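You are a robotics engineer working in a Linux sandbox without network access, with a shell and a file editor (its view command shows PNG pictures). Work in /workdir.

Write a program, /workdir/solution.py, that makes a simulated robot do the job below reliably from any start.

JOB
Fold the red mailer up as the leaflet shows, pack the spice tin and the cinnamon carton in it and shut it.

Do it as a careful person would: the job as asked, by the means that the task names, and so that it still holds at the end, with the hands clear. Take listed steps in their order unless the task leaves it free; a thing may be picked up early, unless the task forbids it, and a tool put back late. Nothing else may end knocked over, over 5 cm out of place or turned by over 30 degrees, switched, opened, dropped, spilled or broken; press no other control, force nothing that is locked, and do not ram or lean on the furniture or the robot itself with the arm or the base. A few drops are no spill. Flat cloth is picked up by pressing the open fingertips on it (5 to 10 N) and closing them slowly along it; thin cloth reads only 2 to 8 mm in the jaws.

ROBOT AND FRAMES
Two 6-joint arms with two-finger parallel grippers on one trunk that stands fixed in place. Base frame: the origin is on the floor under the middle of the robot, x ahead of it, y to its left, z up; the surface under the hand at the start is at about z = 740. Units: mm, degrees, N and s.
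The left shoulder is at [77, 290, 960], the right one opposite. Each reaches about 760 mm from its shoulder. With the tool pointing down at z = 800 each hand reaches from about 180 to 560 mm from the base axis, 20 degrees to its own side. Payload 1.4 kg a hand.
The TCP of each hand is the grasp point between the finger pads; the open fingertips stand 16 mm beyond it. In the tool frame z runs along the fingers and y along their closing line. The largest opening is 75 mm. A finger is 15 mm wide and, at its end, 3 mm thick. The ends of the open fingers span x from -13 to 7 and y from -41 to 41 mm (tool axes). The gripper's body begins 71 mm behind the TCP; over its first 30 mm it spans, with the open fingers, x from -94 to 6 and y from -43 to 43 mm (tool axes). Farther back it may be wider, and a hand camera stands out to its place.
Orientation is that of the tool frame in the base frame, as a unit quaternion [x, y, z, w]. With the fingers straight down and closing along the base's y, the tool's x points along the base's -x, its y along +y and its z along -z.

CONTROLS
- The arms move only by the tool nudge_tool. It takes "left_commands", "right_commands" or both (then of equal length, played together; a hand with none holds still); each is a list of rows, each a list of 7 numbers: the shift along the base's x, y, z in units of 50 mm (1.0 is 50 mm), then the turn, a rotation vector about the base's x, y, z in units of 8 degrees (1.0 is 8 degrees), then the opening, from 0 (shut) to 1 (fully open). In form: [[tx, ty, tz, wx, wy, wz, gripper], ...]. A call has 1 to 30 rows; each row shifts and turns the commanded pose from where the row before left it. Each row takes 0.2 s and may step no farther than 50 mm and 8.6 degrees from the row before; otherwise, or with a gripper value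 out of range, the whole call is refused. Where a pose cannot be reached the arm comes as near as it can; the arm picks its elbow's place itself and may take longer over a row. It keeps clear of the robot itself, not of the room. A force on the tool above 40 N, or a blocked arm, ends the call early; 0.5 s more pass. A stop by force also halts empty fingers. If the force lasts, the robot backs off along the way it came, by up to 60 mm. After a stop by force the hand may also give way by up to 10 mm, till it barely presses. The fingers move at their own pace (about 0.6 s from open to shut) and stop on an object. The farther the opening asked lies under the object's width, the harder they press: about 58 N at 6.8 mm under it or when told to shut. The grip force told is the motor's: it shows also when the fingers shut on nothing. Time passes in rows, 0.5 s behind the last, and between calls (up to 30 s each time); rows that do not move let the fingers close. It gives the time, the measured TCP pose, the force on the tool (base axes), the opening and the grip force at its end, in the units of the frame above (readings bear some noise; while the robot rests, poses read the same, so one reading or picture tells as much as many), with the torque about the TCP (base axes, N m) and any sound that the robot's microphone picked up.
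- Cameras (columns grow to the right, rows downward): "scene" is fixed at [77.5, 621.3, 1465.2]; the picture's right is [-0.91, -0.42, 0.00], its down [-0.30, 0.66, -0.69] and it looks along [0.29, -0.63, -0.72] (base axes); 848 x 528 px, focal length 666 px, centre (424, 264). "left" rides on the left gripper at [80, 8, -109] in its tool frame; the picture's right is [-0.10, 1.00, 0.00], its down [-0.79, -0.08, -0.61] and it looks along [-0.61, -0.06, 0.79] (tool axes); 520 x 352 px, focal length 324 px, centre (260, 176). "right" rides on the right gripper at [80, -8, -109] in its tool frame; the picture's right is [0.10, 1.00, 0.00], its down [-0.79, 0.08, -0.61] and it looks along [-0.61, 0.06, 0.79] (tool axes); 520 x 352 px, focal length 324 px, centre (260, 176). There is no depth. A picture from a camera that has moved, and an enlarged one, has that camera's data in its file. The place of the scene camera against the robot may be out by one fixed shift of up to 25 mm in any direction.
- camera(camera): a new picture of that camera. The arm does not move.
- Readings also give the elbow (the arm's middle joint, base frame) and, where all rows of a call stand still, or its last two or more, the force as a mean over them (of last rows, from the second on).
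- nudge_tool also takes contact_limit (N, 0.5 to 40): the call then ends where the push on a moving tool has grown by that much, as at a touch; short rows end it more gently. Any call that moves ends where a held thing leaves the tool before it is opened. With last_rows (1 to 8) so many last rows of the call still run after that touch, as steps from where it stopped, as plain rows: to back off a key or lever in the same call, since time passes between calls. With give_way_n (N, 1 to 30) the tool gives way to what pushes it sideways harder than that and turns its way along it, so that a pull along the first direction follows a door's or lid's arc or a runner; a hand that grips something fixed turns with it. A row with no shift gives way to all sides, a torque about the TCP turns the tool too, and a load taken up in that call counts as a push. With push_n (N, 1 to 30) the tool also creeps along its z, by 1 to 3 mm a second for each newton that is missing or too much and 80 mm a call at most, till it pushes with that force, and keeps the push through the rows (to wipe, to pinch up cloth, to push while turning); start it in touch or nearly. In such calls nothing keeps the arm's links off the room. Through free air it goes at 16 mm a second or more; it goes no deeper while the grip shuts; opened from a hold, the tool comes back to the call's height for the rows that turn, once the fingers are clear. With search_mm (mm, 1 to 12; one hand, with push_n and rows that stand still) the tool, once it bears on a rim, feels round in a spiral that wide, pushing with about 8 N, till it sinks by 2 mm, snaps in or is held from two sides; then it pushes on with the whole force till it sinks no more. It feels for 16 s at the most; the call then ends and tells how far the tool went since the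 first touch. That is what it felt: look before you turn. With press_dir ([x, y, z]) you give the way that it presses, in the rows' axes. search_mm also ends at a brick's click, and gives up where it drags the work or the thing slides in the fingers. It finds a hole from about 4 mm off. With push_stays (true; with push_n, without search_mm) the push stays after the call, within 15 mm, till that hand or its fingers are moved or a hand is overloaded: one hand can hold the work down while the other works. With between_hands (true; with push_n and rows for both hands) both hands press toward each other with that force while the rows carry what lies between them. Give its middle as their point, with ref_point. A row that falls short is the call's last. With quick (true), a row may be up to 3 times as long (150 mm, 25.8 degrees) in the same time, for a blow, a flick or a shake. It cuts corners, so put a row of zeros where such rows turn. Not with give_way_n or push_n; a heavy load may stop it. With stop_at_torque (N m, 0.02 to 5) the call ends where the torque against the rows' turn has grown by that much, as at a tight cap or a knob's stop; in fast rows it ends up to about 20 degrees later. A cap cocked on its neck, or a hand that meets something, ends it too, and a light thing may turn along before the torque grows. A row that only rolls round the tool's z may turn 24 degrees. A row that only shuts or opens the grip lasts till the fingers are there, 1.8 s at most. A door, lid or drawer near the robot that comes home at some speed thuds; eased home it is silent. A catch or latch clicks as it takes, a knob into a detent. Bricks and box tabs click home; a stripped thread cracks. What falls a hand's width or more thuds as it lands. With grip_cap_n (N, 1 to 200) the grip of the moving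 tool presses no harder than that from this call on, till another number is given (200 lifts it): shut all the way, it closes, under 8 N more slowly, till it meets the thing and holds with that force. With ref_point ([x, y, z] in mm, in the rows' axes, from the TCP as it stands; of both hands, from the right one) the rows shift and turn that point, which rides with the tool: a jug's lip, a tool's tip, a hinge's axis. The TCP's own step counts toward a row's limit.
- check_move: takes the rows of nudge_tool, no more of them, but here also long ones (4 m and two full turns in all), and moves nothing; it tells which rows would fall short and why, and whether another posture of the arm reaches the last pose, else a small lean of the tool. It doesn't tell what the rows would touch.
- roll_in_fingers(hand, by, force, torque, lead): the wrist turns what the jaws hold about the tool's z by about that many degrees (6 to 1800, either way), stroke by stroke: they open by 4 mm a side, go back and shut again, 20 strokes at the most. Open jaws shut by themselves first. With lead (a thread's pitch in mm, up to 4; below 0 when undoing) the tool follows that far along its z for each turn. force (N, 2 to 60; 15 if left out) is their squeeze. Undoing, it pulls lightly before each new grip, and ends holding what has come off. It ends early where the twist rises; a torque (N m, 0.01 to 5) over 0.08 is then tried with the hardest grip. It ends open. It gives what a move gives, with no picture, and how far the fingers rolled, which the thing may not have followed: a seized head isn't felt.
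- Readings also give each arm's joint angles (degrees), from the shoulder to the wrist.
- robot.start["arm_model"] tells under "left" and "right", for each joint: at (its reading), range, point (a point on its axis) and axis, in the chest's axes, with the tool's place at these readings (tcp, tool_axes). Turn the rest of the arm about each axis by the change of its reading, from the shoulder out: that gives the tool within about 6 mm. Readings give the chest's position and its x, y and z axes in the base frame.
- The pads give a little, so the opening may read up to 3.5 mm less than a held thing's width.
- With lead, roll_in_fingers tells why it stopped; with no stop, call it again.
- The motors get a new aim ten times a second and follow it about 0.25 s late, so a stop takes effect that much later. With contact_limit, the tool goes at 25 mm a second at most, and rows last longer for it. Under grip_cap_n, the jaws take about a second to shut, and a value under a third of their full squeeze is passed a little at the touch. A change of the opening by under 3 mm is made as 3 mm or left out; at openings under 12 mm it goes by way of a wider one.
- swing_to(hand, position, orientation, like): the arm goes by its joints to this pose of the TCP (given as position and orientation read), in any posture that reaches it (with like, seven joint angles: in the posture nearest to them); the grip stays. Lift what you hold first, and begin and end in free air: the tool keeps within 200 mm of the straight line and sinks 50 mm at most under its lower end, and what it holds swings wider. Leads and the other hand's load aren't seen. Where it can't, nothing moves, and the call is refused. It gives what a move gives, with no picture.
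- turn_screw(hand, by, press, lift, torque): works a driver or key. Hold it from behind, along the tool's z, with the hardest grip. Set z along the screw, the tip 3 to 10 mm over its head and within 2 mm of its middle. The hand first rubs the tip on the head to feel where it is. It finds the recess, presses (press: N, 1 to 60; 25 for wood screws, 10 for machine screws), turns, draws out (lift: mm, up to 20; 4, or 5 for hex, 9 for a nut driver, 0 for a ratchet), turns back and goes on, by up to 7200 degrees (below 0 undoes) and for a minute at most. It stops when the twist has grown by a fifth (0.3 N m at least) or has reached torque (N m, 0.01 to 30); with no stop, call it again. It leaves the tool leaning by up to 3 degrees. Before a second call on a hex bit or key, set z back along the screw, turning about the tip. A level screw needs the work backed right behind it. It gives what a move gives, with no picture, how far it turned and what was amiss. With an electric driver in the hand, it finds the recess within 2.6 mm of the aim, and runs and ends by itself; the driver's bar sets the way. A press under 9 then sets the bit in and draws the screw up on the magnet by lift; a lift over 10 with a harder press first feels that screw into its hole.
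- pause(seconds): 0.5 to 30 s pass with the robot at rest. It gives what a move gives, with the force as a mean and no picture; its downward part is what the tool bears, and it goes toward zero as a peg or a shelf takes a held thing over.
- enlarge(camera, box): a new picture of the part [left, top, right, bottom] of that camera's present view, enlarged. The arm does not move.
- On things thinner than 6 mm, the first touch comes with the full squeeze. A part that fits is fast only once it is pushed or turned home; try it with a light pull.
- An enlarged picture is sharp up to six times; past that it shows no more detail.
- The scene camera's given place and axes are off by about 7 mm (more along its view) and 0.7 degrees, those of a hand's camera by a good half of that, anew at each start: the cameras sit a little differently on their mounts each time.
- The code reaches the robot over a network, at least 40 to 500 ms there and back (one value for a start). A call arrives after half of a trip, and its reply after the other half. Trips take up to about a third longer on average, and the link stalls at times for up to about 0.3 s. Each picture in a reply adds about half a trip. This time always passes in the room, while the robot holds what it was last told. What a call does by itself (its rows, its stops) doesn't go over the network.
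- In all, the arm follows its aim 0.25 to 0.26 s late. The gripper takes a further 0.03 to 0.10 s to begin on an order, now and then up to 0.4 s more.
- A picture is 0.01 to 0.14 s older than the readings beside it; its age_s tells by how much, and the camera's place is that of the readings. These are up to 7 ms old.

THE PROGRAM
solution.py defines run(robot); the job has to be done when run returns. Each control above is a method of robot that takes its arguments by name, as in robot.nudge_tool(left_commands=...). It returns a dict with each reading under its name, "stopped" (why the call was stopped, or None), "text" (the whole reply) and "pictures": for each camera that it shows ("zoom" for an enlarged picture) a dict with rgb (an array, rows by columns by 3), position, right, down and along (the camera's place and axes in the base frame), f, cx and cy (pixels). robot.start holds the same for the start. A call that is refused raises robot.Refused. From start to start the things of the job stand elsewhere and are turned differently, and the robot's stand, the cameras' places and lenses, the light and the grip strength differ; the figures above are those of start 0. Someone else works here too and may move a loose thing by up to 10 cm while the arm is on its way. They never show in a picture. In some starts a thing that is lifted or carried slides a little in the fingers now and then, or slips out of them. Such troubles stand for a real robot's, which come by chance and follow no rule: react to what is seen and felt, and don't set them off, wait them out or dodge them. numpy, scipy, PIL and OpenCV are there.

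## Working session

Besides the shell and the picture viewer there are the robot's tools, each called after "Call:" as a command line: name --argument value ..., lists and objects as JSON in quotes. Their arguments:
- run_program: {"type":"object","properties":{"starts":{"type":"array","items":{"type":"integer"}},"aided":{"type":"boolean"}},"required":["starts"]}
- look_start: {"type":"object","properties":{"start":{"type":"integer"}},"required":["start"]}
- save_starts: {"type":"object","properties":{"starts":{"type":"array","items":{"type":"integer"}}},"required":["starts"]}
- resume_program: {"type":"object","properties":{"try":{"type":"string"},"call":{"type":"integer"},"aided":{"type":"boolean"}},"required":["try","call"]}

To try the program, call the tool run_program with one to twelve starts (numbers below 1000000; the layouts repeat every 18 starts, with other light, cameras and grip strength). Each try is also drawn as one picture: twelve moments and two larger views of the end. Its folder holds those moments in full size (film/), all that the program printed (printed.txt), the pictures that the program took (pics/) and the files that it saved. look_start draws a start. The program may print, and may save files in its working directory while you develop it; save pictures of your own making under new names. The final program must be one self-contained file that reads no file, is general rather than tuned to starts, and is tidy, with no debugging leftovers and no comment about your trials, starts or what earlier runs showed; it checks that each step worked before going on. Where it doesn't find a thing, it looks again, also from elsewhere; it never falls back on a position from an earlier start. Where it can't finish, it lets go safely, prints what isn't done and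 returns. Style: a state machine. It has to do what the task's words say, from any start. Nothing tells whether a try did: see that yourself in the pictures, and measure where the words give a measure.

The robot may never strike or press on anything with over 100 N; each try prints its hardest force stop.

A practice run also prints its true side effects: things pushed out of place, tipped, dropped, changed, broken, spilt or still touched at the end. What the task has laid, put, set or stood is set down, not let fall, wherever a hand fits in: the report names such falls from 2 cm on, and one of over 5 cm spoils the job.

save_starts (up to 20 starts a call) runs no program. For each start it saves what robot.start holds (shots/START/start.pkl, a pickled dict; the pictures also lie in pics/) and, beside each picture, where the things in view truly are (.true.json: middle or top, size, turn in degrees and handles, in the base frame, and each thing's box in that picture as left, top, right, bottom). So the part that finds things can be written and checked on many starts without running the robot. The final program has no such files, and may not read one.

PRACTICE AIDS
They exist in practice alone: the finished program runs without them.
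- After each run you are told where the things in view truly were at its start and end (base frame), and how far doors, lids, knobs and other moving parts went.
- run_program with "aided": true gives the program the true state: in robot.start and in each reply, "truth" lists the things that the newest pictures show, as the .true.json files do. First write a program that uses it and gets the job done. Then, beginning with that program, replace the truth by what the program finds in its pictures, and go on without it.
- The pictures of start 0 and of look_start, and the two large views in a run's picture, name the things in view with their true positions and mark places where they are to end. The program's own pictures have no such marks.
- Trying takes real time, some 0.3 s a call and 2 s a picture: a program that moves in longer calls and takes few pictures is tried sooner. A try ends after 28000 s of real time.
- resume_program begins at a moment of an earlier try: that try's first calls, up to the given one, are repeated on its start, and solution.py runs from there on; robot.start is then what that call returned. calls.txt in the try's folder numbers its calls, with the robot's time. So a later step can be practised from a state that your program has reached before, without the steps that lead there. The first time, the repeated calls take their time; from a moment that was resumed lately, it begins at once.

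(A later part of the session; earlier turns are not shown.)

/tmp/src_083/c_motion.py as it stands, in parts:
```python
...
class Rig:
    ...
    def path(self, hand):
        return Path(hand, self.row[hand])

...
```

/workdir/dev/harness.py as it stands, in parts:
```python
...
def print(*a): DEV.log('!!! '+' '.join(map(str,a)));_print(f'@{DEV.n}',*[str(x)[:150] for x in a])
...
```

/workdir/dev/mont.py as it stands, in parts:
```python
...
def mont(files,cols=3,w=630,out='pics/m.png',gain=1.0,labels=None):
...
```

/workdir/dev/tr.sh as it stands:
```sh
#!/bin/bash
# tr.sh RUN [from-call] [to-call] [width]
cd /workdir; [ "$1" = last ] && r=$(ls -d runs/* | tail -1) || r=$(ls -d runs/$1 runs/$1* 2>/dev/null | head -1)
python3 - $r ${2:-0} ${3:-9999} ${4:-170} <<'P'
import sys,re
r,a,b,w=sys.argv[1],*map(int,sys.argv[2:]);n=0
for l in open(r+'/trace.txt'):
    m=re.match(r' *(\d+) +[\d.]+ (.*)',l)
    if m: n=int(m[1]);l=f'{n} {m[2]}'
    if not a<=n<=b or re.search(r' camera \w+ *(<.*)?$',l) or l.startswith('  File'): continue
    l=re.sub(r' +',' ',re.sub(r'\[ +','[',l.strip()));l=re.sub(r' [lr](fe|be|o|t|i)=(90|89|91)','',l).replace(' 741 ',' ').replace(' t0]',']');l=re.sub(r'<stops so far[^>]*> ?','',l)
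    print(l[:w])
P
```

```bash
cd /workdir; cat dev/mont.py; ls runs/083_start71/pics | head -40
```

```text
import sys,glob,cv2,numpy as np,os
def mont(files,cols=3,w=630,out='pics/m.png',gain=1.0,labels=None):
    ims=[]
    for i,f in enumerate(files):
        im=cv2.imread(f) if isinstance(f,str) else f
        h=int(w*528/848)
        s=min(w/im.shape[1],h/im.shape[0]);im=cv2.resize(im,None,fx=s,fy=s,interpolation=cv2.INTER_AREA if s<1 else cv2.INTER_CUBIC)
        im=np.clip(im*gain,0,255).astype(np.uint8)
        c=np.zeros((h,w,3),np.uint8);c[:im.shape[0],:im.shape[1]]=im[:h,:w]
        t=labels[i] if labels else (os.path.basename(f)[:-4] if isinstance(f,str) else str(i))
        cv2.putText(c,t,(4,16),0,0.5,(0,0,0),3);cv2.putText(c,t,(4,16),0,0.5,(0,255,255),1)
        ims.append(c)
    while len(ims)%cols: ims.append(ims[0]*0)
    cv2.imwrite(out,np.vstack([np.hstack(ims[i:i+cols]) for i in range(0,len(ims),cols)]))
if __name__=='__main__':
    run=sorted(glob.glob('runs/%s*'%sys.argv[1]))[-1] if sys.argv[1]!='last' else sorted(glob.glob('runs/*'))[-1]
    pat=sys.argv[2] if len(sys.argv)>2 else '*'
    fs=[f for f in sorted(glob.glob(f'{run}/pics/*{pat}*.png')) if not os.path.basename(f).startswith('000')]
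    sl=sys.argv[3] if len(sys.argv)>3 else ':'
    fs=eval(f'fs[{sl}]') if ':' in sl else [fs[int(i)] for i in sl.split(',')]
    cols=int(sys.argv[4]) if len(sys.argv)>4 else 3
    w=int(sys.argv[5]) if len(sys.argv)>5 else 520
    mont(fs,cols,w,gain=float(sys.argv[6]) if len(sys.argv)>6 else 1.0);print(run,len(fs))
000_left.json
000_left.png
000_right.json
000_right.png
000_scene.json
000_scene.png
002_left.json
002_left.png
003_right.json
003_right.png
005_left.json
005_left.png
006_right.json
006_right.png
007_scene.json
007_scene.png
009_left.json
009_left.png
010_right.json
010_right.png
011_scene.json
011_scene.png
013_right.json
013_right.png
017_left.json
017_left.png
018_right.json
018_right.png
019_scene.json
019_scene.png
021_left.json
021_left.png
024_left.json
024_left.png
026_left.json
026_left.png
028_left.json
028_left.png
038_left.json
038_left.png
```

```bash
cd /workdir; python3 -c "
import sys;sys.path.insert(0,'dev')
from mont import mont
r='runs/083_start71/'
mont([r+'fit_007_left.jpg',r+'fit_007_right.jpg',r+'fit_007_scene.jpg',r+'pics/021_left.png',r+'pics/024_left.png',r+'pics/028_left.png',r+'fit_036_left.jpg',r+'fit_036_right.jpg',r+'fit_036_scene.jpg'],3,560)"
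```

```text
(no output)
```

View /workdir/pics/m.png

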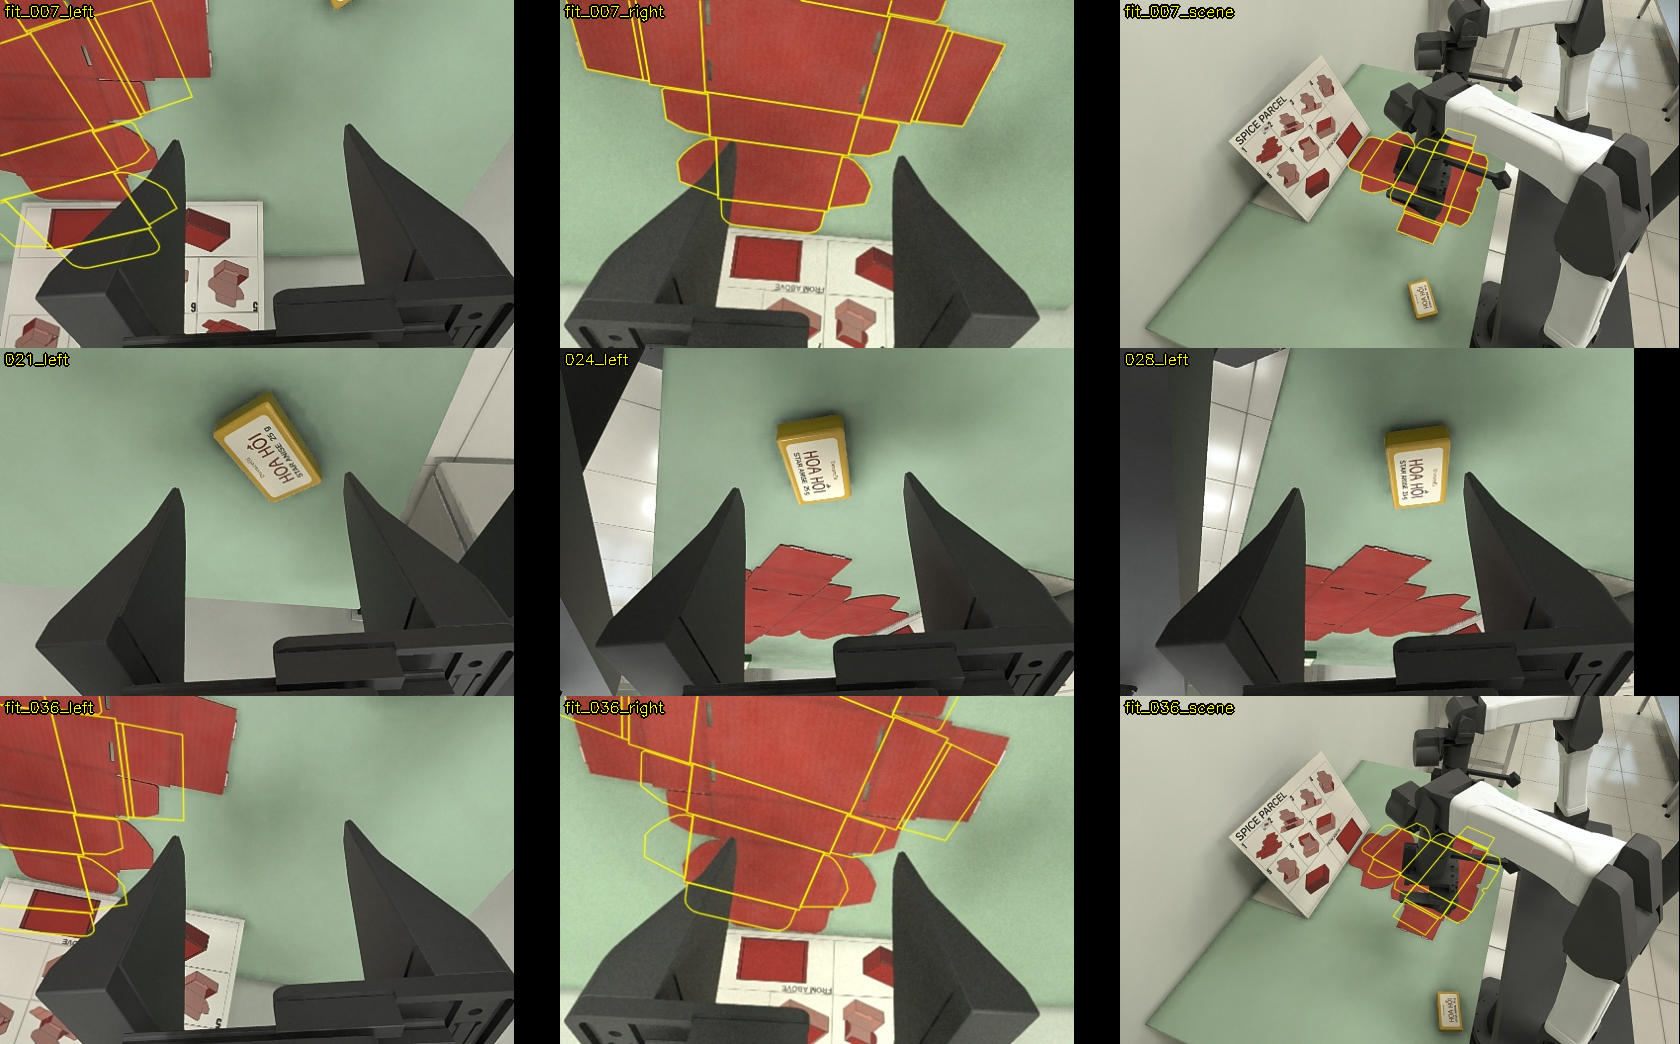

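```bash
cd /workdir; for r in runs/083_start{55,56,57,58,62,63,64,67,70} runs/076*; do grep -h '^    fit' $r/trace.txt | awk '{print $2}'; done | python3 -c "
import sys,numpy as np
a=np.array([[float(x) for x in l.split('/')] for l in sys.stdin])
print(len(a));print(np.histogram(a[:,0],np.arange(0,1.11,.1))[0])
print(a[a[:,0]<0.7].tolist())"; dev/tr.sh 083_start56 104 165 190
```

```text
879
[  2   1   2   3   0   3  15  94 252 304 203]
[[0.69, 96.0], [0.69, 88.0], [0.68, 89.0], [0.67, 86.0], [0.68, 104.0], [0.67, 103.0], [0.59, 93.0], [0.6, 86.0], [0.67, 85.0], [0.38, 5.0], [0.31, 5.0], [0.69, 162.0], [0.53, 89.0], [0.67, 176.0], [0.67, 110.0], [0.34, 29.0], [0.19, 10.0], [0.23, 52.0], [0.2, 17.0], [0.04, 4.0], [0.07, 12.0]]
104 look_over l:[-2 215 159] lag[2 0 1] F[0 1 0] w0 r:[0 -216 161] lag[0 1 -1] F[-4 -1 -1] w0 [393 3 742 3]
fit 0.79/139 [388.9 0.9 4.1] b=76 lbe=-11 rbe=-15
fit 0.80/125 [388.8 1.7 4.1] b=76 lbe=-11 rbe=-15
--- raise_front @106
107 scoop_front r:[-15 -59 3] lag[0 4 2] F[-2 -2 24] w0 [393 3 3]
108 prise l:[-96 57 64] lag[3 -1 0] F[1 -1 2] w75 [393 3 3]
fit 0.91/90 [386.9 0.1 3.8] b=76 lbe=-11 rbe=-15
110 prise l:[-95 58 15] lag[2 -2 0] F[0 1 3] w75 [393 3 3]
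111 settle l:[-93 57 6] lag[3 -2 -2] F[0 2 5] w75 T[9 26 -7] [393 3 3]
112 settle l:[-95 58 4] lag[5 -3 -3] F[2 1 20] w75 T[23 79 -9] [393 3 3]
113 settle l:[-95 58 3] lag[4 -3 -2] F[-1 2 16] w75 T[12 55 -7] [393 3 3]
114 settle l:[-95 58 3] lag[4 -3 -1] F[-2 3 15] w75 T[10 8 10] [393 3 3]
115 settle l:[-94 59 3] lag[3 -4 0] F[-5 4 16] w75 T[6 -49 16] [393 3 3]
116 prise l:[-92 59 2] lag[5 -5 0] F[-3 2 22] w70 [393 4 3]
117 prise l:[-86 60 15] lag[2 -5 1] F[-2 1 18] w68 [393 4 3] FW=25
118 prise l:[-92 59 20] lag[8 -5 -5] F[-3 1 3] w75 <left hand out of reach, approached as far as the arm can:row 1 (row 1: the arm can't take that pose from this posture; short by 0.0 > [393
119 prise l:[-96 59 13] lag[7 -4 -2] F[1 0 9] w75 [393 4 3]
120 prise l:[-97 59 5] lag[0 0 0] F[-1 2 3] w71 <stopped:stopped in row 5 (left hand): the force on the tool passed its limit at 40 > <stopped in row 5 (left hand):the force on the tool pass
121 prise r:[-14 -57 0] lag[1 4 5] F[-3 -5 28] w0 [393 3 3]
122 prise l:[-86 59 17] lag[5 -5 2] F[-2 0 17] w65 [394 3 3]
123 prise l:[-95 58 15] lag[6 -3 -2] F[2 0 8] w74 [394 3 3]
124 prise l:[-94 61 61] lag[1 -5 3] F[3 -3 0] w75 [394 3 3]
fit 0.94/79 [387. -1.6 3.8] f=7 b=76 lbe=-11 rbe=-15
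126 prise l:[-93 60 13] lag[0 -4 2] F[0 1 2] w75 [394 4 3]
127 settle l:[-95 59 6] lag[3 -7 -3] F[-1 3 9] w75 T[6 34 -12] [394 4 3]
128 settle l:[-97 60 4] lag[5 -8 -4] F[1 3 23] w75 T[30 95 -14] [394 4 3]
129 settle l:[-97 60 3] lag[5 -8 -2] F[-1 4 20] w75 T[18 79 -14] [394 4 3]
130 settle l:[-97 60 3] lag[5 -8 -2] F[-1 4 19] w75 T[18 66 -6] [394 4 3]
131 settle l:[-96 60 3] lag[4 -8 0] F[-1 2 19] w75 T[15 50 -1] [394 4 3]
132 settle l:[-96 61 2] lag[4 -8 1] F[-3 4 18] w75 T[9 -33 19] [394 4 3]
133 prise l:[-94 61 1] lag[4 -9 2] F[-3 3 24] w68 [393 4 3]
134 prise l:[-87 62 13] lag[2 -10 2] F[-3 0 19] w66 [393 4 3] FW=29
135 prise l:[-90 60 18] lag[5 -8 -3] F[0 0 2] w74 <left hand out of reach, approached as far as the arm can:row 1 (row 1: the arm can't take that pose from this posture; short by 0.0 > [393 
136 prise l:[-95 59 10] lag[4 -7 0] F[2 0 9] w74 [393 4 3]
137 prise l:[-96 60 5] lag[0 0 0] F[0 1 1] w69 <stopped:stopped in row 8 (left hand): the force on the tool passed its limit at 40 > <stopped in row 8 (left hand):the force on the tool passe
138 prise r:[-13 -55 -1] lag[0 3 6] F[-3 -6 27] w0 [393 4 4]
139 prise l:[-87 62 17] lag[4 -10 2] F[-3 1 18] w60 [393 4 4] FW=39
140 prise l:[-98 57 15] lag[8 -4 -1] F[2 -1 7] w75 [393 4 4] FW=12
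141 prise l:[-95 60 59] lag[2 -3 5] F[5 -3 -1] w75 [393 4 4]
fit 0.91/86 [386.1 -0.1 4.2] f=13 b=76 lbe=-11 rbe=-15
143 scoop_front l:[-12 62 71] lag[-10 -4 -5] F[-5 1 1] w75 r:[-16 -56 -3] lag[3 3 8] F[3 -5 29] w0 [397 5 2] FW=104
144 scoop_front l:[-12 62 71] lag[-10 -4 -5] F[-6 1 2] w75 r:[-16 -56 -3] lag[4 3 8] F[3 -5 31] w0 [397 5 2]
145 scoop_front l:[-74 64 20] lag[6 -6 6] F[-4 2 2] w66 r:[-13 -56 -1] lag[0 3 7] F[-2 -3 27] w0 [397 5 2] FW=56
146 scoop_front r:[-19 -57 87] lag[6 3 8] F[1 0 -3] w0 [396 5 2]
147 raise_front l:[-71 64 16] lag[3 -6 8] F[1 -1 1] w2 [389 0 742 3] FW=70
148 raise_front l:[-58 64 16] lag[5 -6 9] F[-4 1 3] w2 r:[-8 -219 151] lag[8 4 9] F[-2 0 -1] w0 [389 0 742 3] FW=105
149 pause [389 0 3]
150 raise_front l:[-71 66 15] lag[10 -8 11] F[0 0 16] w2 [384 3 742 0] FW=87
fit 0.69/96 [382.3 1.4 0.1] f=87 b=74 lbe=-11 rbe=-15
--- right_ears @151
152 fold_ears r:[-36 -81 24] lag[11 3 7] F[2 -1 0] w0 [384 3 742 0] RFE=128
153 fold_ears r:[-47 -68 23] lag[13 2 8] F[2 -1 -2] w0 [384 3 742 0] RFE=160
154 pause [384 3 742 0]
155 fold_ears r:[-14 -190 42] lag[4 5 8] F[-1 2 0] w0 [384 3 742 0] RFE=93
156 fold_ears r:[39 -68 26] lag[5 2 6] F[-4 -3 2] w0 [387 5 1] BW=27 RBE=98
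157 pause [387 5 1] BW=24
158 fold_ears r:[4 -191 42] lag[6 6 8] F[-3 3 2] w0 [387 4 742 1] BW=36 LBE=-3 RBE=55
159 fold_ears r:[-5 -221 152] lag[5 6 8] F[5 2 1] w0 [387 4 742 1]
fit 0.69/88 [382.8 4.4 1.8] f=87 b=57 lbe=-11 rfe=88 rbe=43
--- right_ears @160
161 fold_ears r:[-37 -79 24] lag[13 1 7] F[3 -2 -1] w0 [387 4 742 1] RFE=137
162 fold_ears r:[-48 -69 22] lag[14 2 9] F[0 -2 -1] w0 [387 4 742 1] RFE=166
163 pause [387 4 742 1]
164 fold_ears r:[-15 -189 43] lag[5 4 7] F[-3 2 2] w0 [387 4 742 1] RFE=99
165 fold_ears r:[41 -70 31] lag[3 3 1] F[-6 -3 4] w0 [389 5 1] BW=17
```

```bash
cd /workdir; grep -- '---' runs/083_start55/trace.txt | tr '\n' ' '; dev/tr.sh 083_start55 120 235 170
```

```text
--- survey @0 --- clear_way @7 --- lay_blank @41 --- prise_wing @41 --- raise_back @60 --- centre @69 --- centre @76 --- centre @83 --- crease_back @83 --- crease_back @91 --- centre @91 --- centre @98 --- crease_back @98 --- lean_back @106 --- raise_front @114 --- right_ears @161 --- left_ears @170 --- left_ears @182 --- left_wall @191 --- left_wall @209 --- left_wall @224 --- left_wall @233 --- left_wall @252 --- left_wall @268 --- left_wall @284 --- end 120 settle l:[-95 57 1] lag[3 -2 -1] F[0 1 19] w75 T[26 80 -11] [404 -4 -6]
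121 settle l:[-95 57 1] lag[3 -2 0] F[-2 2 17] w75 T[18 61 -2] [404 -4 -6]
122 settle l:[-94 57 1] lag[2 -2 1] F[-2 2 15] w75 T[14 53 -4] [404 -4 -6]
123 settle l:[-94 58 0] lag[1 -3 2] F[-3 2 14] w75 T[13 -5 15] [404 -4 -6]
124 settle l:[-93 59 0] lag[1 -4 3] F[-4 1 14] w75 T[6 -42 12] [404 -4 -6]
125 prise l:[-91 60 -1] lag[1 -5 4] F[-4 2 20] w66 [404 -4 -6]
126 prise l:[-79 61 7] lag[-7 -6 9] F[1 -1 15] w47 [404 -4 -6] FW=3
127 prise l:[-89 59 15] lag[3 -5 1] F[-1 0 3] w75 <left hand out of reach, approached as far as the arm can:row 1 (row 1: the arm can't take that pose from this posture; 
128 prise l:[-94 58 8] lag[2 -3 3] F[3 -1 5] w75 [404 -4 -6]
129 prise l:[-98 60 0] lag[9 -5 4] F[-4 2 23] w51 [404 -3 -6] FW=0
130 prise l:[-90 62 10] lag[7 -7 10] F[-4 1 15] w49 [404 -3 -6]
131 prise l:[-105 60 12] lag[14 -5 2] F[1 0 7] w74 [404 -3 -6]
132 prise l:[-92 57 60] lag[0 0 4] F[5 -2 -1] w75 [404 -3 -6] FW=3
fit 0.99/77 [397.2 -2.4 -5.6] f=3 b=77 lbe=-6 rbe=-2 rw=2
134 prise l:[-92 57 12] lag[0 -1 3] F[1 -1 1] w75 [404 -3 -6]
135 settle l:[-93 57 6] lag[0 -1 -2] F[-2 1 8] w75 T[17 29 -7] [404 -3 -6]
136 settle l:[-95 57 4] lag[2 -2 -3] F[1 3 24] w74 T[30 96 -18] [404 -3 -6]
137 settle l:[-94 57 3] lag[1 -2 -2] F[-1 3 20] w75 T[17 75 -12] [404 -3 -6]
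138 settle l:[-94 58 3] lag[1 -2 0] F[-1 3 18] w75 T[18 65 -4] [404 -3 -6]
139 settle l:[-94 58 2] lag[1 -2 0] F[-1 2 17] w75 T[18 60 -10] [404 -3 -6]
140 settle l:[-94 58 2] lag[1 -2 2] F[-2 2 15] w75 T[14 53 1] [404 -3 -6]
141 settle l:[-93 57 1] lag[1 -2 3] F[-1 1 14] w75 T[12 50 1] [404 -3 -6]
142 settle l:[-93 58 1] lag[0 -2 4] F[-2 2 13] w75 T[12 10 13] [404 -3 -6]
143 settle l:[-92 59 0] lag[-1 -4 5] F[-4 1 13] w75 T[8 -38 15] [404 -3 -6]
144 prise l:[-90 60 0] lag[0 -4 6] F[-3 2 19] w66 [404 -3 -6]
145 prise l:[-87 60 9] lag[1 -5 7] F[-2 -1 16] w62 [404 -3 -6] FW=22
146 prise l:[-90 59 14] lag[4 -3 1] F[-2 -1 4] w74 <left hand out of reach, approached as far as the arm can:row 1 (row 1: the arm can't take that pose from this posture;
147 prise l:[-94 57 7] lag[2 -1 3] F[1 -1 6] w75 [404 -3 -6]
148 prise l:[-92 59 0] lag[2 -3 5] F[-2 3 19] w63 [404 -3 -6]
149 prise l:[-85 60 12] lag[1 -5 8] F[-4 2 15] w61 [404 -3 -6] FW=32
150 prise l:[-95 55 10] lag[4 1 3] F[2 -1 4] w75 [404 -3 -6] FW=8
151 prise l:[-92 57 60] lag[-1 0 4] F[6 -3 -2] w75 [404 -3 -6]
fit 0.99/85 [397.4 1.2 -5.5] f=9 b=76 lbe=-6 rbe=-2 rw=2
153 scoop_front l:[-18 59 63] lag[-4 -1 3] F[-8 2 3] w75 r:[-19 -55 -1] lag[6 -1 7] F[6 -3 23] w0 [412 -2 -11] FW=86
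154 scoop_front l:[-18 59 63] lag[-4 -1 3] F[-7 1 2] w75 r:[-19 -55 -1] lag[6 -1 7] F[5 -4 23] w0 [412 -2 -11]
155 scoop_front l:[-66 54 25] lag[-2 4 1] F[-1 1 1] w66 r:[-12 -53 3] lag[-1 -2 2] F[-2 -2 23] w0 [413 -2 -12] FW=46
156 scoop_front r:[-14 -54 96] lag[1 -2 0] F[-1 -1 -2] w0 [413 -2 -12]
157 raise_front l:[-61 54 23] lag[-6 4 1] F[0 0 2] w2 [412 -1 742 -7] FW=64
158 raise_front l:[-45 54 23] lag[-8 4 3] F[-3 0 4] w2 r:[0 -214 162] lag[0 -1 -2] F[-5 -1 -1] w0 [412 -1 -7] FW=97
159 pause [412 -1 -7]
160 raise_front l:[-56 57 22] lag[-4 1 4] F[-1 0 14] w2 [402 4 0] FW=79
fit 0.78/103 [394.1 6.5 1.5] f=85 b=75 lbe=-6 rbe=-2 rw=2
--- right_ears @161
162 fold_ears r:[-30 -74 32] lag[5 -4 -1] F[3 -2 -3] w0 [402 4 0] RFE=129
163 fold_ears r:[-42 -63 31] lag[8 -3 0] F[3 -2 -2] w0 [402 4 0] RFE=158
164 pause [402 4 0]
165 fold_ears r:[-9 -186 51] lag[-1 1 -1] F[-4 3 2] w0 [402 4 0] RFE=92
166 fold_ears r:[54 -64 42] lag[-10 -2 -10] F[-3 -2 3] w0 [402 4 -1] BW=60 RBE=143
167 pause [402 4 -1]
168 fold_ears r:[11 -185 51] lag[-1 0 -1] F[-3 1 1] w0 [402 4 -1] RBE=82
169 fold_ears r:[1 -214 160] lag[-1 -1 0] F[4 1 1] w0 [402 4 -1]
fit 0.79/124 [395.8 8.3 0.9] f=84 b=61 lbe=-6 rfe=81 rbe=80 rw=2
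--- left_ears @170
171 hold_front r:[-58 -58 27] lag[-3 0 -1] F[-1 0 0] w3 [402 6 742 1] BW=62 FW=81
172 hold_front r:[-59 -59 24] lag[-2 1 1] F[-8 -3 19] w3 [403 6 742 1]
173 release_front l:[-68 50 105] lag[-3 0 1] F[5 -2 -1] w40 [402 7 1] FW=84
174 fold_ears l:[-36 72 27] lag[6 1 4] F[3 2 -4] w0 [403 7 1] LFE=147
175 fold_ears l:[-42 66 27] lag[8 0 4] F[2 -1 -3] w0 [403 7 1] LFE=159
176 pause [403 7 1]
177 fold_ears l:[-11 186 42] lag[1 -1 8] F[-2 -2 0] w0 [403 7 1] LFE=92
178 fold_ears l:[52 68 36] lag[-8 -2 -4] F[-3 3 0] w0 [403 7 1] LBE=151
179 pause [403 7 1]
180 fold_ears l:[13 186 47] lag[-3 -1 3] F[-3 -1 2] w0 [403 7 1] BW=65 LBE=87
181 fold_ears l:[1 214 156] lag[-1 1 4] F[5 0 1] w0 [403 7 1]
fit 0.95/155 [397.7 9.3 1.9] f=85 b=65 lfe=88 lbe=38 rfe=81 rbe=81 rw=2
--- left_ears @182
183 fold_ears l:[-26 83 28] lag[6 1 3] F[3 0 -1] w0 [403 7 1] LFE=124
184 fold_ears l:[-42 65 27] lag[8 1 4] F[4 1 -4] w0 [403 7 1] LFE=159
185 pause [403 7 1]
186 fold_ears l:[-9 186 43] lag[-1 -1 7] F[0 -1 -2] w0 [403 7 1] LFE=95
187 fold_ears l:[53 68 36] lag[-9 -1 -4] F[-3 2 1] w0 [403 7 1] BW=62 LBE=152
188 pause [403 7 1]
189 fold_ears l:[13 187 47] lag[-3 -2 3] F[-4 -2 2] w0 [403 7 1] BW=64 LBE=91
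190 fold_ears l:[1 213 157] lag[-1 2 3] F[6 -2 1] w0 [403 7 1]
fit 0.94/139 [397.9 9.7 1.9] f=85 b=64 lfe=88 lbe=81 rfe=81 rbe=81 rw=2
--- left_wall @191
192 prop_back l:[74 85 27] lag[5 0 7] F[-6 1 3] w0 [403 7 1] BW=84
193 prop_back l:[31 205 67] lag[-1 0 7] F[5 1 -4] w0 [404 7 1] BW=79
194 lift_flap l:[-23 245 8] lag[1 -1 4] F[-2 -1 2] w0 r:[-59 -62 33] lag[-4 -1 0] F[2 3 1] w2 [403 5 757 1 t9] LOW=-2 LWT=-2 ROW=9
195 lift_flap l:[-14 216 7] lag[-8 -13 5] F[1 5 1] w0 [407 -3 756 0 t8] LOW=-0
196 lift_flap r:[-61 -66 25] lag[-3 8 1] F[-1 -6 20] w2 [406 -4 -1] LIW=7 LOW=10 LWT=8 ROW=1
197 lift_flap l:[-26 113 80] lag[4 0 3] F[-1 2 0] w58 [406 -4 -1] LIW=5 LOW=90 LWT=6
198 roll_wall l:[-23 86 68] lag[1 -2 7] F[0 4 4] w58 [406 -4 -1] LBE=95 LFE=103 LIW=13 LWT=37
199 roll_wall l:[-20 77 51] lag[-2 -2 4] F[1 0 2] w59 [406 -4 -1] LBE=98 LFE=101 LIW=29 LWT=70
200 roll_wall l:[-18 74 38] lag[-4 4 2] F[-1 2 3] w46 [406 -4 -1] LBE=95 LFE=95 LIW=62 LWT=67
201 roll_wall l:[-18 81 30] lag[-4 5 -1] F[-2 2 4] w28 [406 -4 -1] LBE=89 LFE=91 LIW=92 LWT=63
202 roll_wall l:[-16 90 29] lag[-6 5 -5] F[2 -4 3] w8 [406 -4 742 -1] BW=81 LIW=118 LWT=62
203 roll_wall l:[-19 89 26] lag[-3 7 0] F[-3 3 14] w9 [406 -4 -1]
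204 roll_wall l:[-19 90 26] lag[-3 7 1] F[-3 6 13] w13 [406 -4 -1]
205 roll_wall l:[-19 91 25] lag[-3 7 3] F[-2 6 13] w17 [406 -4 -1] LIW=116 LWT=63
206 roll_wall l:[-19 91 25] lag[-3 8 4] F[-1 7 13] w17 [406 -4 -1]
207 roll_wall l:[-24 98 107] lag[2 -2 3] F[-2 1 -2] w36 [406 -4 -1] LBE=88 LIW=69 LOW=51 LWT=35
208 wall_stands l:[-51 128 146] lag[1 -3 4] F[0 -1 -2] w75 [406 -4 -1]
--- left_wall @209
210 prop_back l:[58 200 47] lag[2 -5 7] F[5 1 -4] w0 [402 0 1] FW=85
211 prop_back l:[29 210 69] lag[1 -5 5] F[5 2 -3] w0 [402 0 1]
212 wall_stands l:[-49 129 148] lag[-1 -4 2] F[-1 2 -1] w75 [402 0 1]
214 catch_flap l:[-25 84 66] lag[3 -3 4] F[0 2 -3] w75 [402 0 1] LOW=81
215 roll_wall l:[-23 82 49] lag[1 -7 6] F[-1 0 0] w56 [403 0 1] LBE=96 LIW=74 LOW=77 LWT=38
216 roll_wall l:[-21 75 46] lag[-1 3 -7] F[-5 5 9] w47 [403 0 1] BW=87 LBE=123 LFE=105 LIW=88 LOW=91 LWT=25
217 roll_wall l:[-12 76 53] lag[-10 9 -25] F[-8 6 20] w34 [407 -3 -1] LBE=115 LIW=110 LWT=6
218 roll_wall l:[-11 83 55] lag[-11 12 -30] F[-7 5 20] w24 [407 -3 -2] LBE=105 LFE=99 LIW=134 LWT=-14
219 roll_wall l:[-9 90 52] lag[-13 4 -26] F[-5 3 18] w11 [408 -4 -2] LBE=90 LFE=90 LWT=26
220 roll_wall l:[-11 90 46] lag[-11 5 -20] F[-7 4 26] w9 [408 -4 -2] LIW=124 LWT=51
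221 roll_wall l:[-10 90 47] lag[-12 7 -20] F[-6 4 24] w9 [408 -4 -2] LIW=121 LWT=59
222 roll_wall l:[-10 90 46] lag[-12 8 -19] F[-6 4 23] w11 [408 -4 -2]
223 roll_wall l:[-10 89 45] lag[-12 10 -16] F[-6 4 21] w12 <the left forearm leant on something, up to 5 N:> [408 -4 -2]
224 roll_wall l:[-13 92 30] lag[0 0 0] F[3 -2 -4] w36 <stopped:stopped in row 2 (right hand): the force on the tool passed its limit at 40> <the left forearm leant on som
!!! Could not lock the left wall: a move ended early: stopped in row 2 (right hand): the force on the tool passed its limit at 40 N (the readings are from after the stop)
--- left_wall @224
225 let_go l:[-12 90 36] lag[0 2 -6] F[1 -2 -1] w50 [415 2 746 -1 t2] BW=83 LIW=113 LOW=89 LWT=42
226 let_go l:[-12 91 36] lag[0 0 0] F[1 1 1] w50 <stopped:stopped in row 1 (left hand): the arm was blocked (forearm on the other arm> <stopped in row 1 (left hand):the a
227 let_go r:[-51 -58 31] lag[0 0 0] F[-4 -1 0] w2 [415 3 746 -1 t2]
228 let_go r:[-51 -58 32] lag[0 0 0] F[1 -1 1] w16 [416 8 -3] FW=80 LIW=107 LWT=37
229 let_go r:[-59 -95 181] lag[0 1 0] F[0 0 -2] w16 [416 9 -3]
230 overview l:[-55 131 246] lag[-1 2 -2] F[-3 2 -2] w75 r:[-66 -147 243] lag[1 0 1] F[-5 -2 -3] w75 [414 12 -3] FW=54 LFE=85 LIW=77 LOW=52 LWT=26
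fit 0.88/203 [416.6 17.9 -1.9] f=57 b=82 lfe=96 lbe=83 lo=50 lt=61 li=42 rfe=99 rbe=83 rw=2
fit 0.94/237 [414.1 15.4 -2.1] f=57 b=82 lfe=95 lbe=82 lo=50 lt=46 li=58 rfe=96 rbe=83 rw=2
fit 1.00/245 [413.8 15.9 -2.1] f=57 b=82 lbe=82 lo=50 lt=45 li=59 rfe=95 rbe=84 rw=2
--- left_wall @233
234 hold_front r:[-73 -58 21] lag[1 0 1] F[-2 -1 1] w2 [415 13 742 -3] BW=81 FW=56
235 hold_front r:[-61 -58 24] lag[0 0 2] F[-3 -1 4] w2 [417 15 742 -2] FW=85
```

```bash
cd /workdir; dev/tr.sh 083_start55 236 290 150; grep -h "lift_flap" -A0 runs/083_start{57,58,62,63,64,67,70}/trace.txt | awk 'NR%4==2||NR%4==3' | sed 's/  */ /g; s/\[ /[/g' | cut -c1-120
```

```text
236 hold_front r:[-56 -58 24] lag[-5 0 2] F[2 4 2] w2 [393 -2 -1]
237 hold_front r:[-57 -60 22] lag[-3 2 4] F[0 2 16] w2 [393 -2 -1]
238 prop_back l:[29 204 73] lag[1 1 1] F[6 2 -3] w0 [391 -1 1] BW=84
239 wall_stands l:[-49 124 152] lag[-1 1 -2] F[-3 2 -1] w75 [391 -1 1]
241 catch_flap l:[-23 84 66] lag[1 -2 4] F[0 4 0] w75 [391 -1 742 1] LFE=91 LOW=90
242 roll_wall l:[-26 85 45] lag[4 -9 10] F[1 2 0] w56 [392 -2 0] FW=84 LFE=92 LIW=86 LOW=81 LWT=30
243 roll_wall l:[-28 84 31] lag[6 -7 8] F[-2 2 1] w46 [392 -2 0] LFE=89 LIW=105 LOW=86
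244 roll_wall l:[-28 89 25] lag[6 -4 4] F[-3 2 1] w28 [392 -2 0] LIW=116 LOW=89 LWT=40
245 roll_wall l:[-26 99 24] lag[4 -4 0] F[2 -8 0] w9 [392 -2 742 0] LIW=122 LWT=58
246 roll_wall l:[-28 98 21] lag[6 -2 5] F[-2 2 11] w8 [392 -2 0] LIW=120 LWT=59
247 roll_wall l:[-29 97 21] lag[7 -1 6] F[-3 8 10] w10 [392 -2 0]
248 roll_wall l:[-28 99 20] lag[6 -1 8] F[-1 9 10] w15 [393 -2 742 0] LIW=118 LWT=61
249 roll_wall l:[-28 100 20] lag[6 -2 9] F[-3 10 8] w20 [393 -3 742 -1]
250 roll_wall l:[-21 93 112] lag[-1 3 -2] F[-1 0 -2] w36 [393 -3 0] LIW=77 LOW=52 LWT=30
251 wall_stands l:[-50 123 150] lag[0 2 0] F[-2 0 -2] w75 [393 -3 0]
--- left_wall @252
253 prop_back l:[58 193 52] lag[2 2 2] F[6 2 -3] w0 [391 -1 1]
254 prop_back l:[29 203 74] lag[1 2 0] F[4 2 -2] w0 [391 -1 1]
255 wall_stands l:[-49 125 151] lag[-1 0 -1] F[-4 3 -1] w74 [391 -1 1]
257 catch_flap l:[-23 83 68] lag[1 -2 3] F[1 4 -2] w75 [391 -1 0] LFE=91 LOW=90
258 roll_wall l:[-26 85 44] lag[4 -10 11] F[-2 2 -1] w56 [392 -2 0] LFE=93 LIW=85 LOW=80 LWT=33
259 roll_wall l:[-28 83 32] lag[6 -5 7] F[0 0 1] w46 [392 -2 0] LFE=89 LIW=100 LOW=86
260 roll_wall l:[-26 88 25] lag[4 -3 3] F[-2 2 2] w29 [392 -2 0] LIW=112 LOW=89 LWT=43
261 roll_wall l:[-24 98 25] lag[2 -4 -1] F[2 -8 0] w9 [392 -2 742 0] LIW=122 LOW=90 LWT=57
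262 roll_wall l:[-27 97 22] lag[5 -2 4] F[-1 2 12] w8 [392 -2 0] LIW=120 LWT=59
263 roll_wall l:[-27 97 21] lag[5 0 5] F[-2 7 11] w10 [392 -2 0]
264 roll_wall l:[-27 99 21] lag[5 -1 7] F[-1 9 9] w15 [393 -3 0] LIW=119
265 roll_wall l:[-27 100 20] lag[5 -1 9] F[0 8 9] w20 [393 -3 0] LWT=61
266 roll_wall l:[-22 93 110] lag[0 3 0] F[0 0 -3] w36 [393 -3 0] LBE=88 LIW=77 LOW=52 LWT=30
267 wall_stands l:[-50 122 150] lag[0 3 0] F[-2 1 -2] w75 [393 -3 0]
--- left_wall @268
269 prop_back l:[58 193 50] lag[2 2 4] F[1 -1 -1] w0 [391 -1 1]
270 prop_back l:[29 202 74] lag[1 3 0] F[5 3 -2] w0 [391 -1 1]
271 wall_stands l:[-49 123 152] lag[-1 2 -2] F[-4 3 -1] w75 [391 -1 1]
273 catch_flap l:[-23 83 67] lag[1 -2 4] F[0 4 -3] w75 [391 -2 0] LBE=91 LFE=91 LOW=90
274 roll_wall l:[-25 83 44] lag[3 -8 11] F[1 1 -1] w56 [392 -3 0] LFE=94 LIW=83 LOW=82 LWT=33
275 roll_wall l:[-27 82 31] lag[5 -5 8] F[1 1 2] w47 [392 -3 0] LBE=89 LFE=89 LIW=98 LOW=86 LWT=37
276 roll_wall l:[-27 88 25] lag[5 -3 3] F[1 0 2] w27 [392 -3 0] LIW=113 LOW=90 LWT=44
277 roll_wall l:[-26 98 24] lag[4 -3 0] F[2 -6 1] w9 [392 -3 742 0] LIW=122 LWT=58
278 roll_wall l:[-28 97 22] lag[6 -1 4] F[-3 4 11] w8 [392 -3 0] LIW=120 LWT=60
279 roll_wall l:[-29 97 21] lag[7 0 6] F[-1 7 13] w10 [392 -3 0]
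280 roll_wall l:[-29 98 20] lag[7 0 7] F[-2 9 10] w15 [393 -3 0]
281 roll_wall l:[-29 100 20] lag[7 -1 9] F[-1 8 9] w20 [393 -3 0] LIW=118 LWT=61
282 roll_wall l:[-20 91 111] lag[-2 5 -1] F[3 -3 0] w36 [393 -3 0] LIW=77 LOW=52 LWT=31
283 wall_stands l:[-49 122 150] lag[-1 3 0] F[0 0 -2] w75 [393 -3 0]
--- left_wall @284
--- end
149 354.4 lift_flap l:[-23 205 9] lag[1 -2 3] F[1 3 1] w0 [388 7 757 1 t9] LOW=2
150 356.7 lift_flap r:[-63 -59 23] lag[1 2 3] F[-2 -2 18] w2 [389 7 741 0 t0] BW=88 FW=86 LIW=7 LOW=15 LWT=8 ROW=1
169 403.6 lift_flap l:[-59 63 31] lag[-2 0 2] F[2 -1 2] w2 r:[-26 -243 11] lag[4 -1 1] F[-1 0 1] w0 [390 9 759 0 t10] 
170 405.1 lift_flap r:[-25 -204 12] lag[3 1 0] F[1 -3 0] w0 [390 10 759 0 t10] 
--
146 342.0 lift_flap l:[-23 246 13] lag[1 -2 -1] F[0 0 1] w0 r:[-60 -63 30] lag[0 1 2] F[2 1 3] w2 [385 15 757 1 t9] ROW=
149 349.2 lift_flap l:[-24 113 85] lag[2 0 -2] F[0 1 -2] w58 [386 14 741 1 t0] BW=84 LBE=90 LIW=6 LOW=90 LWT=6
--
169 393.8 lift_flap l:[-62 66 23] lag[2 -8 3] F[0 2 20] w2 [386 21 742 1 t0] RIW=7 ROW=13 RWT=8
170 397.4 lift_flap r:[-26 -109 86] lag[4 -4 -3] F[1 -1 0] w58 [387 21 742 1 t0] RBE=89 ROW=88
171 391.6 lift_flap l:[-24 205 9] lag[2 -2 3] F[0 2 2] w0 [387 0 757 1 t9] LOW=2
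172 393.8 lift_flap r:[-63 -56 27] lag[3 0 -1] F[-2 -5 20] w2 [388 0 741 1 t0] LIW=7 LOW=13 LWT=8 ROW=1
191 439.1 lift_flap l:[-61 66 30] lag[0 -3 3] F[2 -1 2] w2 r:[-26 -243 14] lag[4 -1 -2] F[-1 -1 2] w0 [389 4 759 0 t10] 
192 440.4 lift_flap r:[-25 -204 14] lag[3 1 -2] F[-1 -2 0] w0 [389 4 759 0 t10] 
--
169 407.4 lift_flap l:[-24 244 11] lag[2 0 1] F[-1 1 2] w0 r:[-60 -63 31] lag[1 1 2] F[2 3 0] w2 [397 4 757 0 t9] ROW=9
172 414.9 lift_flap l:[-24 110 84] lag[2 3 -1] F[3 3 1] w58 [398 2 741 0 t0] LBE=90 LOW=90
--
192 462.2 lift_flap l:[-65 61 23] lag[5 -3 3] F[-2 2 18] w2 [397 5 742 0 t0] RIW=8 ROW=14 RWT=9
193 465.9 lift_flap r:[-23 -111 83] lag[1 -2 0] F[2 -3 0] w58 [397 5 742 0 t0] RBE=90 ROW=90
191 436.4 lift_flap l:[-23 204 12] lag[1 -1 0] F[0 1 3] w0 [386 4 756 0 t9] LIW=2 LOW=4 LWT=2
192 438.6 lift_flap r:[-57 -60 23] lag[-2 2 3] F[-3 -2 18] w2 [387 4 741 -1 t0] BW=85 LIW=8 LOW=14 LWT=9 ROW=1
211 483.0 lift_flap l:[-61 65 31] lag[0 -1 2] F[2 -1 2] w2 r:[-25 -243 11] lag[3 -1 1] F[0 -1 2] w0 [389 7 758 0 t10] 
212 484.4 lift_flap r:[-23 -203 11] lag[1 0 1] F[0 -1 3] w0 [389 7 758 0 t10] 
--
153 367.7 lift_flap l:[-25 244 11] lag[3 0 1] F[-1 1 1] w0 r:[-64 -61 34] lag[1 0 -1] F[0 2 1] w2 [388 16 757 2 t9] ROW=
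156 375.0 lift_flap l:[-23 111 85] lag[1 2 -2] F[1 3 0] w58 [390 15 741 2 t0] BW=82 LBE=90 LOW=90
--
176 420.4 lift_flap l:[-59 61 25] lag[-2 -3 1] F[0 1 21] w2 [391 18 742 3 t1] FW=86 RIW=7 ROW=16 RWT=8
177 424.0 lift_flap r:[-24 -110 88] lag[2 -4 -5] F[1 -2 0] w58 [392 18 743 3 t1] RBE=90 ROW=90
175 394.7 lift_flap l:[-23 207 9] lag[1 -4 3] F[1 4 -1] w0 [391 10 758 1 t10] 
176 397.0 lift_flap r:[-61 -59 23] lag[0 3 3] F[-3 -5 20] w2 [393 9 741 0 t0] LIW=7 LOW=13 LWT=8 ROW=1
196 443.8 lift_flap l:[-61 64 31] lag[0 -1 1] F[2 -2 3] w2 r:[-22 -244 12] lag[0 0 0] F[0 -1 1] w0 [394 15 758 0 t9] 
197 445.2 lift_flap r:[-23 -203 12] lag[1 0 0] F[1 -1 0] w0 [394 15 758 0 t9] 
```

```bash
cd /workdir; for s in 57 58 62 64; do grep -h "roll_wall\|seat_wall" runs/083_start$s/trace.txt | head -24 | sed 's/  */ /g; s/\[ /[/g; s/roll_wall//; s/\[3[0-9][0-9] [^]]*\]//' | cut -c1-130 | awk 'NR<=12'; echo; done
```

```text
152 362.3  l:[-25 85 71] lag[3 -1 4] F[0 5 6] w58  LBE=94 LIW=13 LWT=37
153 364.4  l:[-25 79 47] lag[3 -4 8] F[0 2 0] w58  LBE=92 LIW=11 LWT=87
154 365.9  l:[-24 80 36] lag[2 -2 3] F[-3 3 4] w46  LBE=90 LIW=28 LWT=97
155 368.1  l:[-23 86 28] lag[1 -1 1] F[-2 2 3] w27  LFE=91 LIW=58
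156 370.6  l:[-22 96 28] lag[0 -2 -3] F[2 -7 4] w10  LIW=110 LWT=70
157 371.9  l:[-23 96 26] lag[1 0 0] F[-3 3 15] w9  LIW=105 LWT=75
158 374.1  l:[-23 96 26] lag[1 0 1] F[-2 6 15] w10 <heard:click, click>  LIW=100 LWT=80
159 375.8  l:[-23 98 25] lag[1 0 2] F[-3 9 14] w15  LIW=98 LWT=82
160 377.3  l:[-23 99 25] lag[1 0 4] F[0 6 12] w20  
161 381.0  l:[-23 96 108] lag[1 0 2] F[-1 1 -2] w36  LIW=97
164 388.5 seat_wall l:[6 95 65] lag[2 -1 3] F[-1 0 19] w0  LIW=88 LWT=92
165 390.6 seat_wall l:[10 94 127] lag[-2 0 1] F[0 0 -1] w0  

150 351.0  l:[-24 85 73] lag[2 -2 2] F[1 2 3] w58  LIW=13 LWT=34
151 353.0  l:[-24 82 49] lag[2 -7 6] F[0 1 0] w58  LIW=11 LWT=86
152 354.4  l:[-22 80 38] lag[0 -2 1] F[-3 3 4] w46  LIW=30 LWT=94
153 356.0  l:[-21 86 30] lag[-1 -1 -2] F[-4 3 4] w28  LIW=57 LWT=96
154 358.4  l:[-20 96 30] lag[-2 -1 -6] F[3 -5 5] w10  LFE=90 LIW=109 LWT=70
155 360.1  l:[-21 97 29] lag[-1 -2 -3] F[-2 2 16] w9  LWT=71
156 361.7  l:[-22 96 28] lag[0 1 -2] F[-3 7 15] w10  LIW=103 LWT=77
157 363.3  l:[-22 97 28] lag[0 1 0] F[-1 7 14] w15 <heard:click, click>  LIW=96 LWT=85
158 364.7  l:[-21 98 28] lag[-1 1 1] F[-3 8 13] w19  
159 368.3  l:[-21 99 109] lag[-1 -3 1] F[-2 1 -1] w36  
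162 375.4 seat_wall l:[8 97 66] lag[0 -3 2] F[-1 0 19] w0  LIW=90 LWT=90
163 377.4 seat_wall l:[11 97 128] lag[-3 -3 0] F[1 1 -2] w0  

174 399.1  l:[-26 84 68] lag[4 -1 7] F[0 3 3] w58  LIW=13 LWT=41
175 401.1  l:[-26 80 47] lag[4 -5 8] F[-3 1 0] w58  LIW=11 LWT=88
176 402.6  l:[-25 79 36] lag[3 -1 4] F[-2 2 5] w46  LIW=28 LWT=97
177 404.7  l:[-24 86 26] lag[2 0 3] F[0 1 3] w27  LIW=59
178 407.1  l:[-23 96 27] lag[1 -2 -2] F[2 -5 4] w10  LIW=110 LWT=70
179 408.7  l:[-25 96 24] lag[3 -1 2] F[-2 2 15] w9  LIW=104 LWT=76
180 410.8  l:[-24 97 24] lag[2 0 3] F[-3 7 13] w11 <heard:click, click>  LIW=100 LWT=80
181 412.4  l:[-25 98 23] lag[3 0 4] F[-3 8 13] w16  LIW=99 LWT=82
182 414.0  l:[-25 100 23] lag[3 -1 6] F[-3 9 11] w20  
183 417.5  l:[-22 95 107] lag[0 1 3] F[-1 1 -3] w36  LIW=96
186 424.6 seat_wall l:[8 93 64] lag[0 1 4] F[0 0 18] w0  LIW=87 LWT=94
187 426.5 seat_wall l:[11 93 125] lag[-3 1 3] F[-1 0 -2] w0  

194 444.0  l:[-24 86 73] lag[2 -2 3] F[0 5 3] w58  LFE=92 LIW=13 LWT=34
195 446.0  l:[-23 81 49] lag[1 -5 6] F[0 1 -2] w58  LBE=92 LIW=11 LWT=85
196 447.4  l:[-22 79 38] lag[0 -1 1] F[-3 2 0] w46  LFE=90 LIW=30 LWT=92
197 449.0  l:[-22 85 29] lag[0 0 -1] F[-2 2 3] w29  LBE=89 LIW=55 LWT=97
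198 451.4  l:[-22 95 30] lag[0 -1 -5] F[1 -5 5] w11  LIW=108 LWT=70
199 453.1  l:[-23 96 27] lag[1 0 -1] F[-4 2 15] w9  LIW=110
200 454.6  l:[-23 95 27] lag[1 2 0] F[-3 6 13] w10  LIW=105 LWT=75
201 456.2  l:[-23 96 27] lag[1 2 1] F[-4 8 14] w14 <heard:click, click>  LIW=97 LWT=83
202 457.6  l:[-23 97 26] lag[1 2 3] F[-2 8 12] w18  LIW=92 LWT=89
203 461.2  l:[-22 96 109] lag[0 0 1] F[0 -1 -3] w36  
206 468.2 seat_wall l:[6 94 63] lag[2 0 4] F[0 0 19] w0  
207 470.3 seat_wall l:[9 94 128] lag[-1 0 0] F[4 -3 -2] w0  
```

```bash
cd /workdir; grep -h -o "out of reach.*" runs/083*/trace.txt | cut -c1-150 | sed 's/[0-9]\+/N/g' | sort | uniq -c; grep -c "out of reach" runs/083*/trace.txt; grep -h "out of reach" runs/083*/trace.txt | awk '{print $3}' | sort | uniq -c; sed -n 125,128p runs/083_start55/calls.txt | cut -c1-600; grep -h "short by" runs/083*/printed.txt | head
```

```text
      1 out of reach, approached as far as the arm can:row N (row N: joint N at its end (N is at the shoulder); short by N.N mm > [N -N N -N tN] 
      1 out of reach, approached as far as the arm can:row N (row N: joint N at its end (N is at the shoulder); short by N.N mm > [N N N N tN] 
      1 out of reach, approached as far as the arm can:row N (row N: joint N at its end (N is at the shoulder); short by N.N mm a> [N -N N N tN] carton[N
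      1 out of reach, approached as far as the arm can:row N (row N: the arm can't take that pose from this posture; short by N.N > <stops so far:N, the harde
      1 out of reach, approached as far as the arm can:row N (row N: the arm can't take that pose from this posture; short by N.N > [N -N N -N tN] 
      1 out of reach, approached as far as the arm can:row N (row N: the arm can't take that pose from this posture; short by N.N > [N -N N -N tN] FW=N
      1 out of reach, approached as far as the arm can:row N (row N: the arm can't take that pose from this posture; short by N.N > [N N N -N tN] FW=N
      1 out of reach, approached as far as the arm can:row N (row N: the arm can't take that pose from this posture; short by N.N > [N N N N tN] 
      1 out of reach, approached as far as the arm can:row N (row N: the arm can't take that pose from this posture; short by N.N > [N N N N tN] FW=N
runs/083_start55/trace.txt:2
runs/083_start56/trace.txt:3
runs/083_start57/trace.txt:0
runs/083_start58/trace.txt:0
runs/083_start62/trace.txt:0
runs/083_start63/trace.txt:0
runs/083_start64/trace.txt:2
runs/083_start67/trace.txt:1
runs/083_start70/trace.txt:0
runs/083_start71/trace.txt:1
      1 close_look
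      1 fold_tuck
      6 prise
      1 tuck_in
125 257.4 s nudge_tool
126 259.8 s nudge_tool
127 261.3 s nudge_tool
128 262.7 s nudge_tool
```

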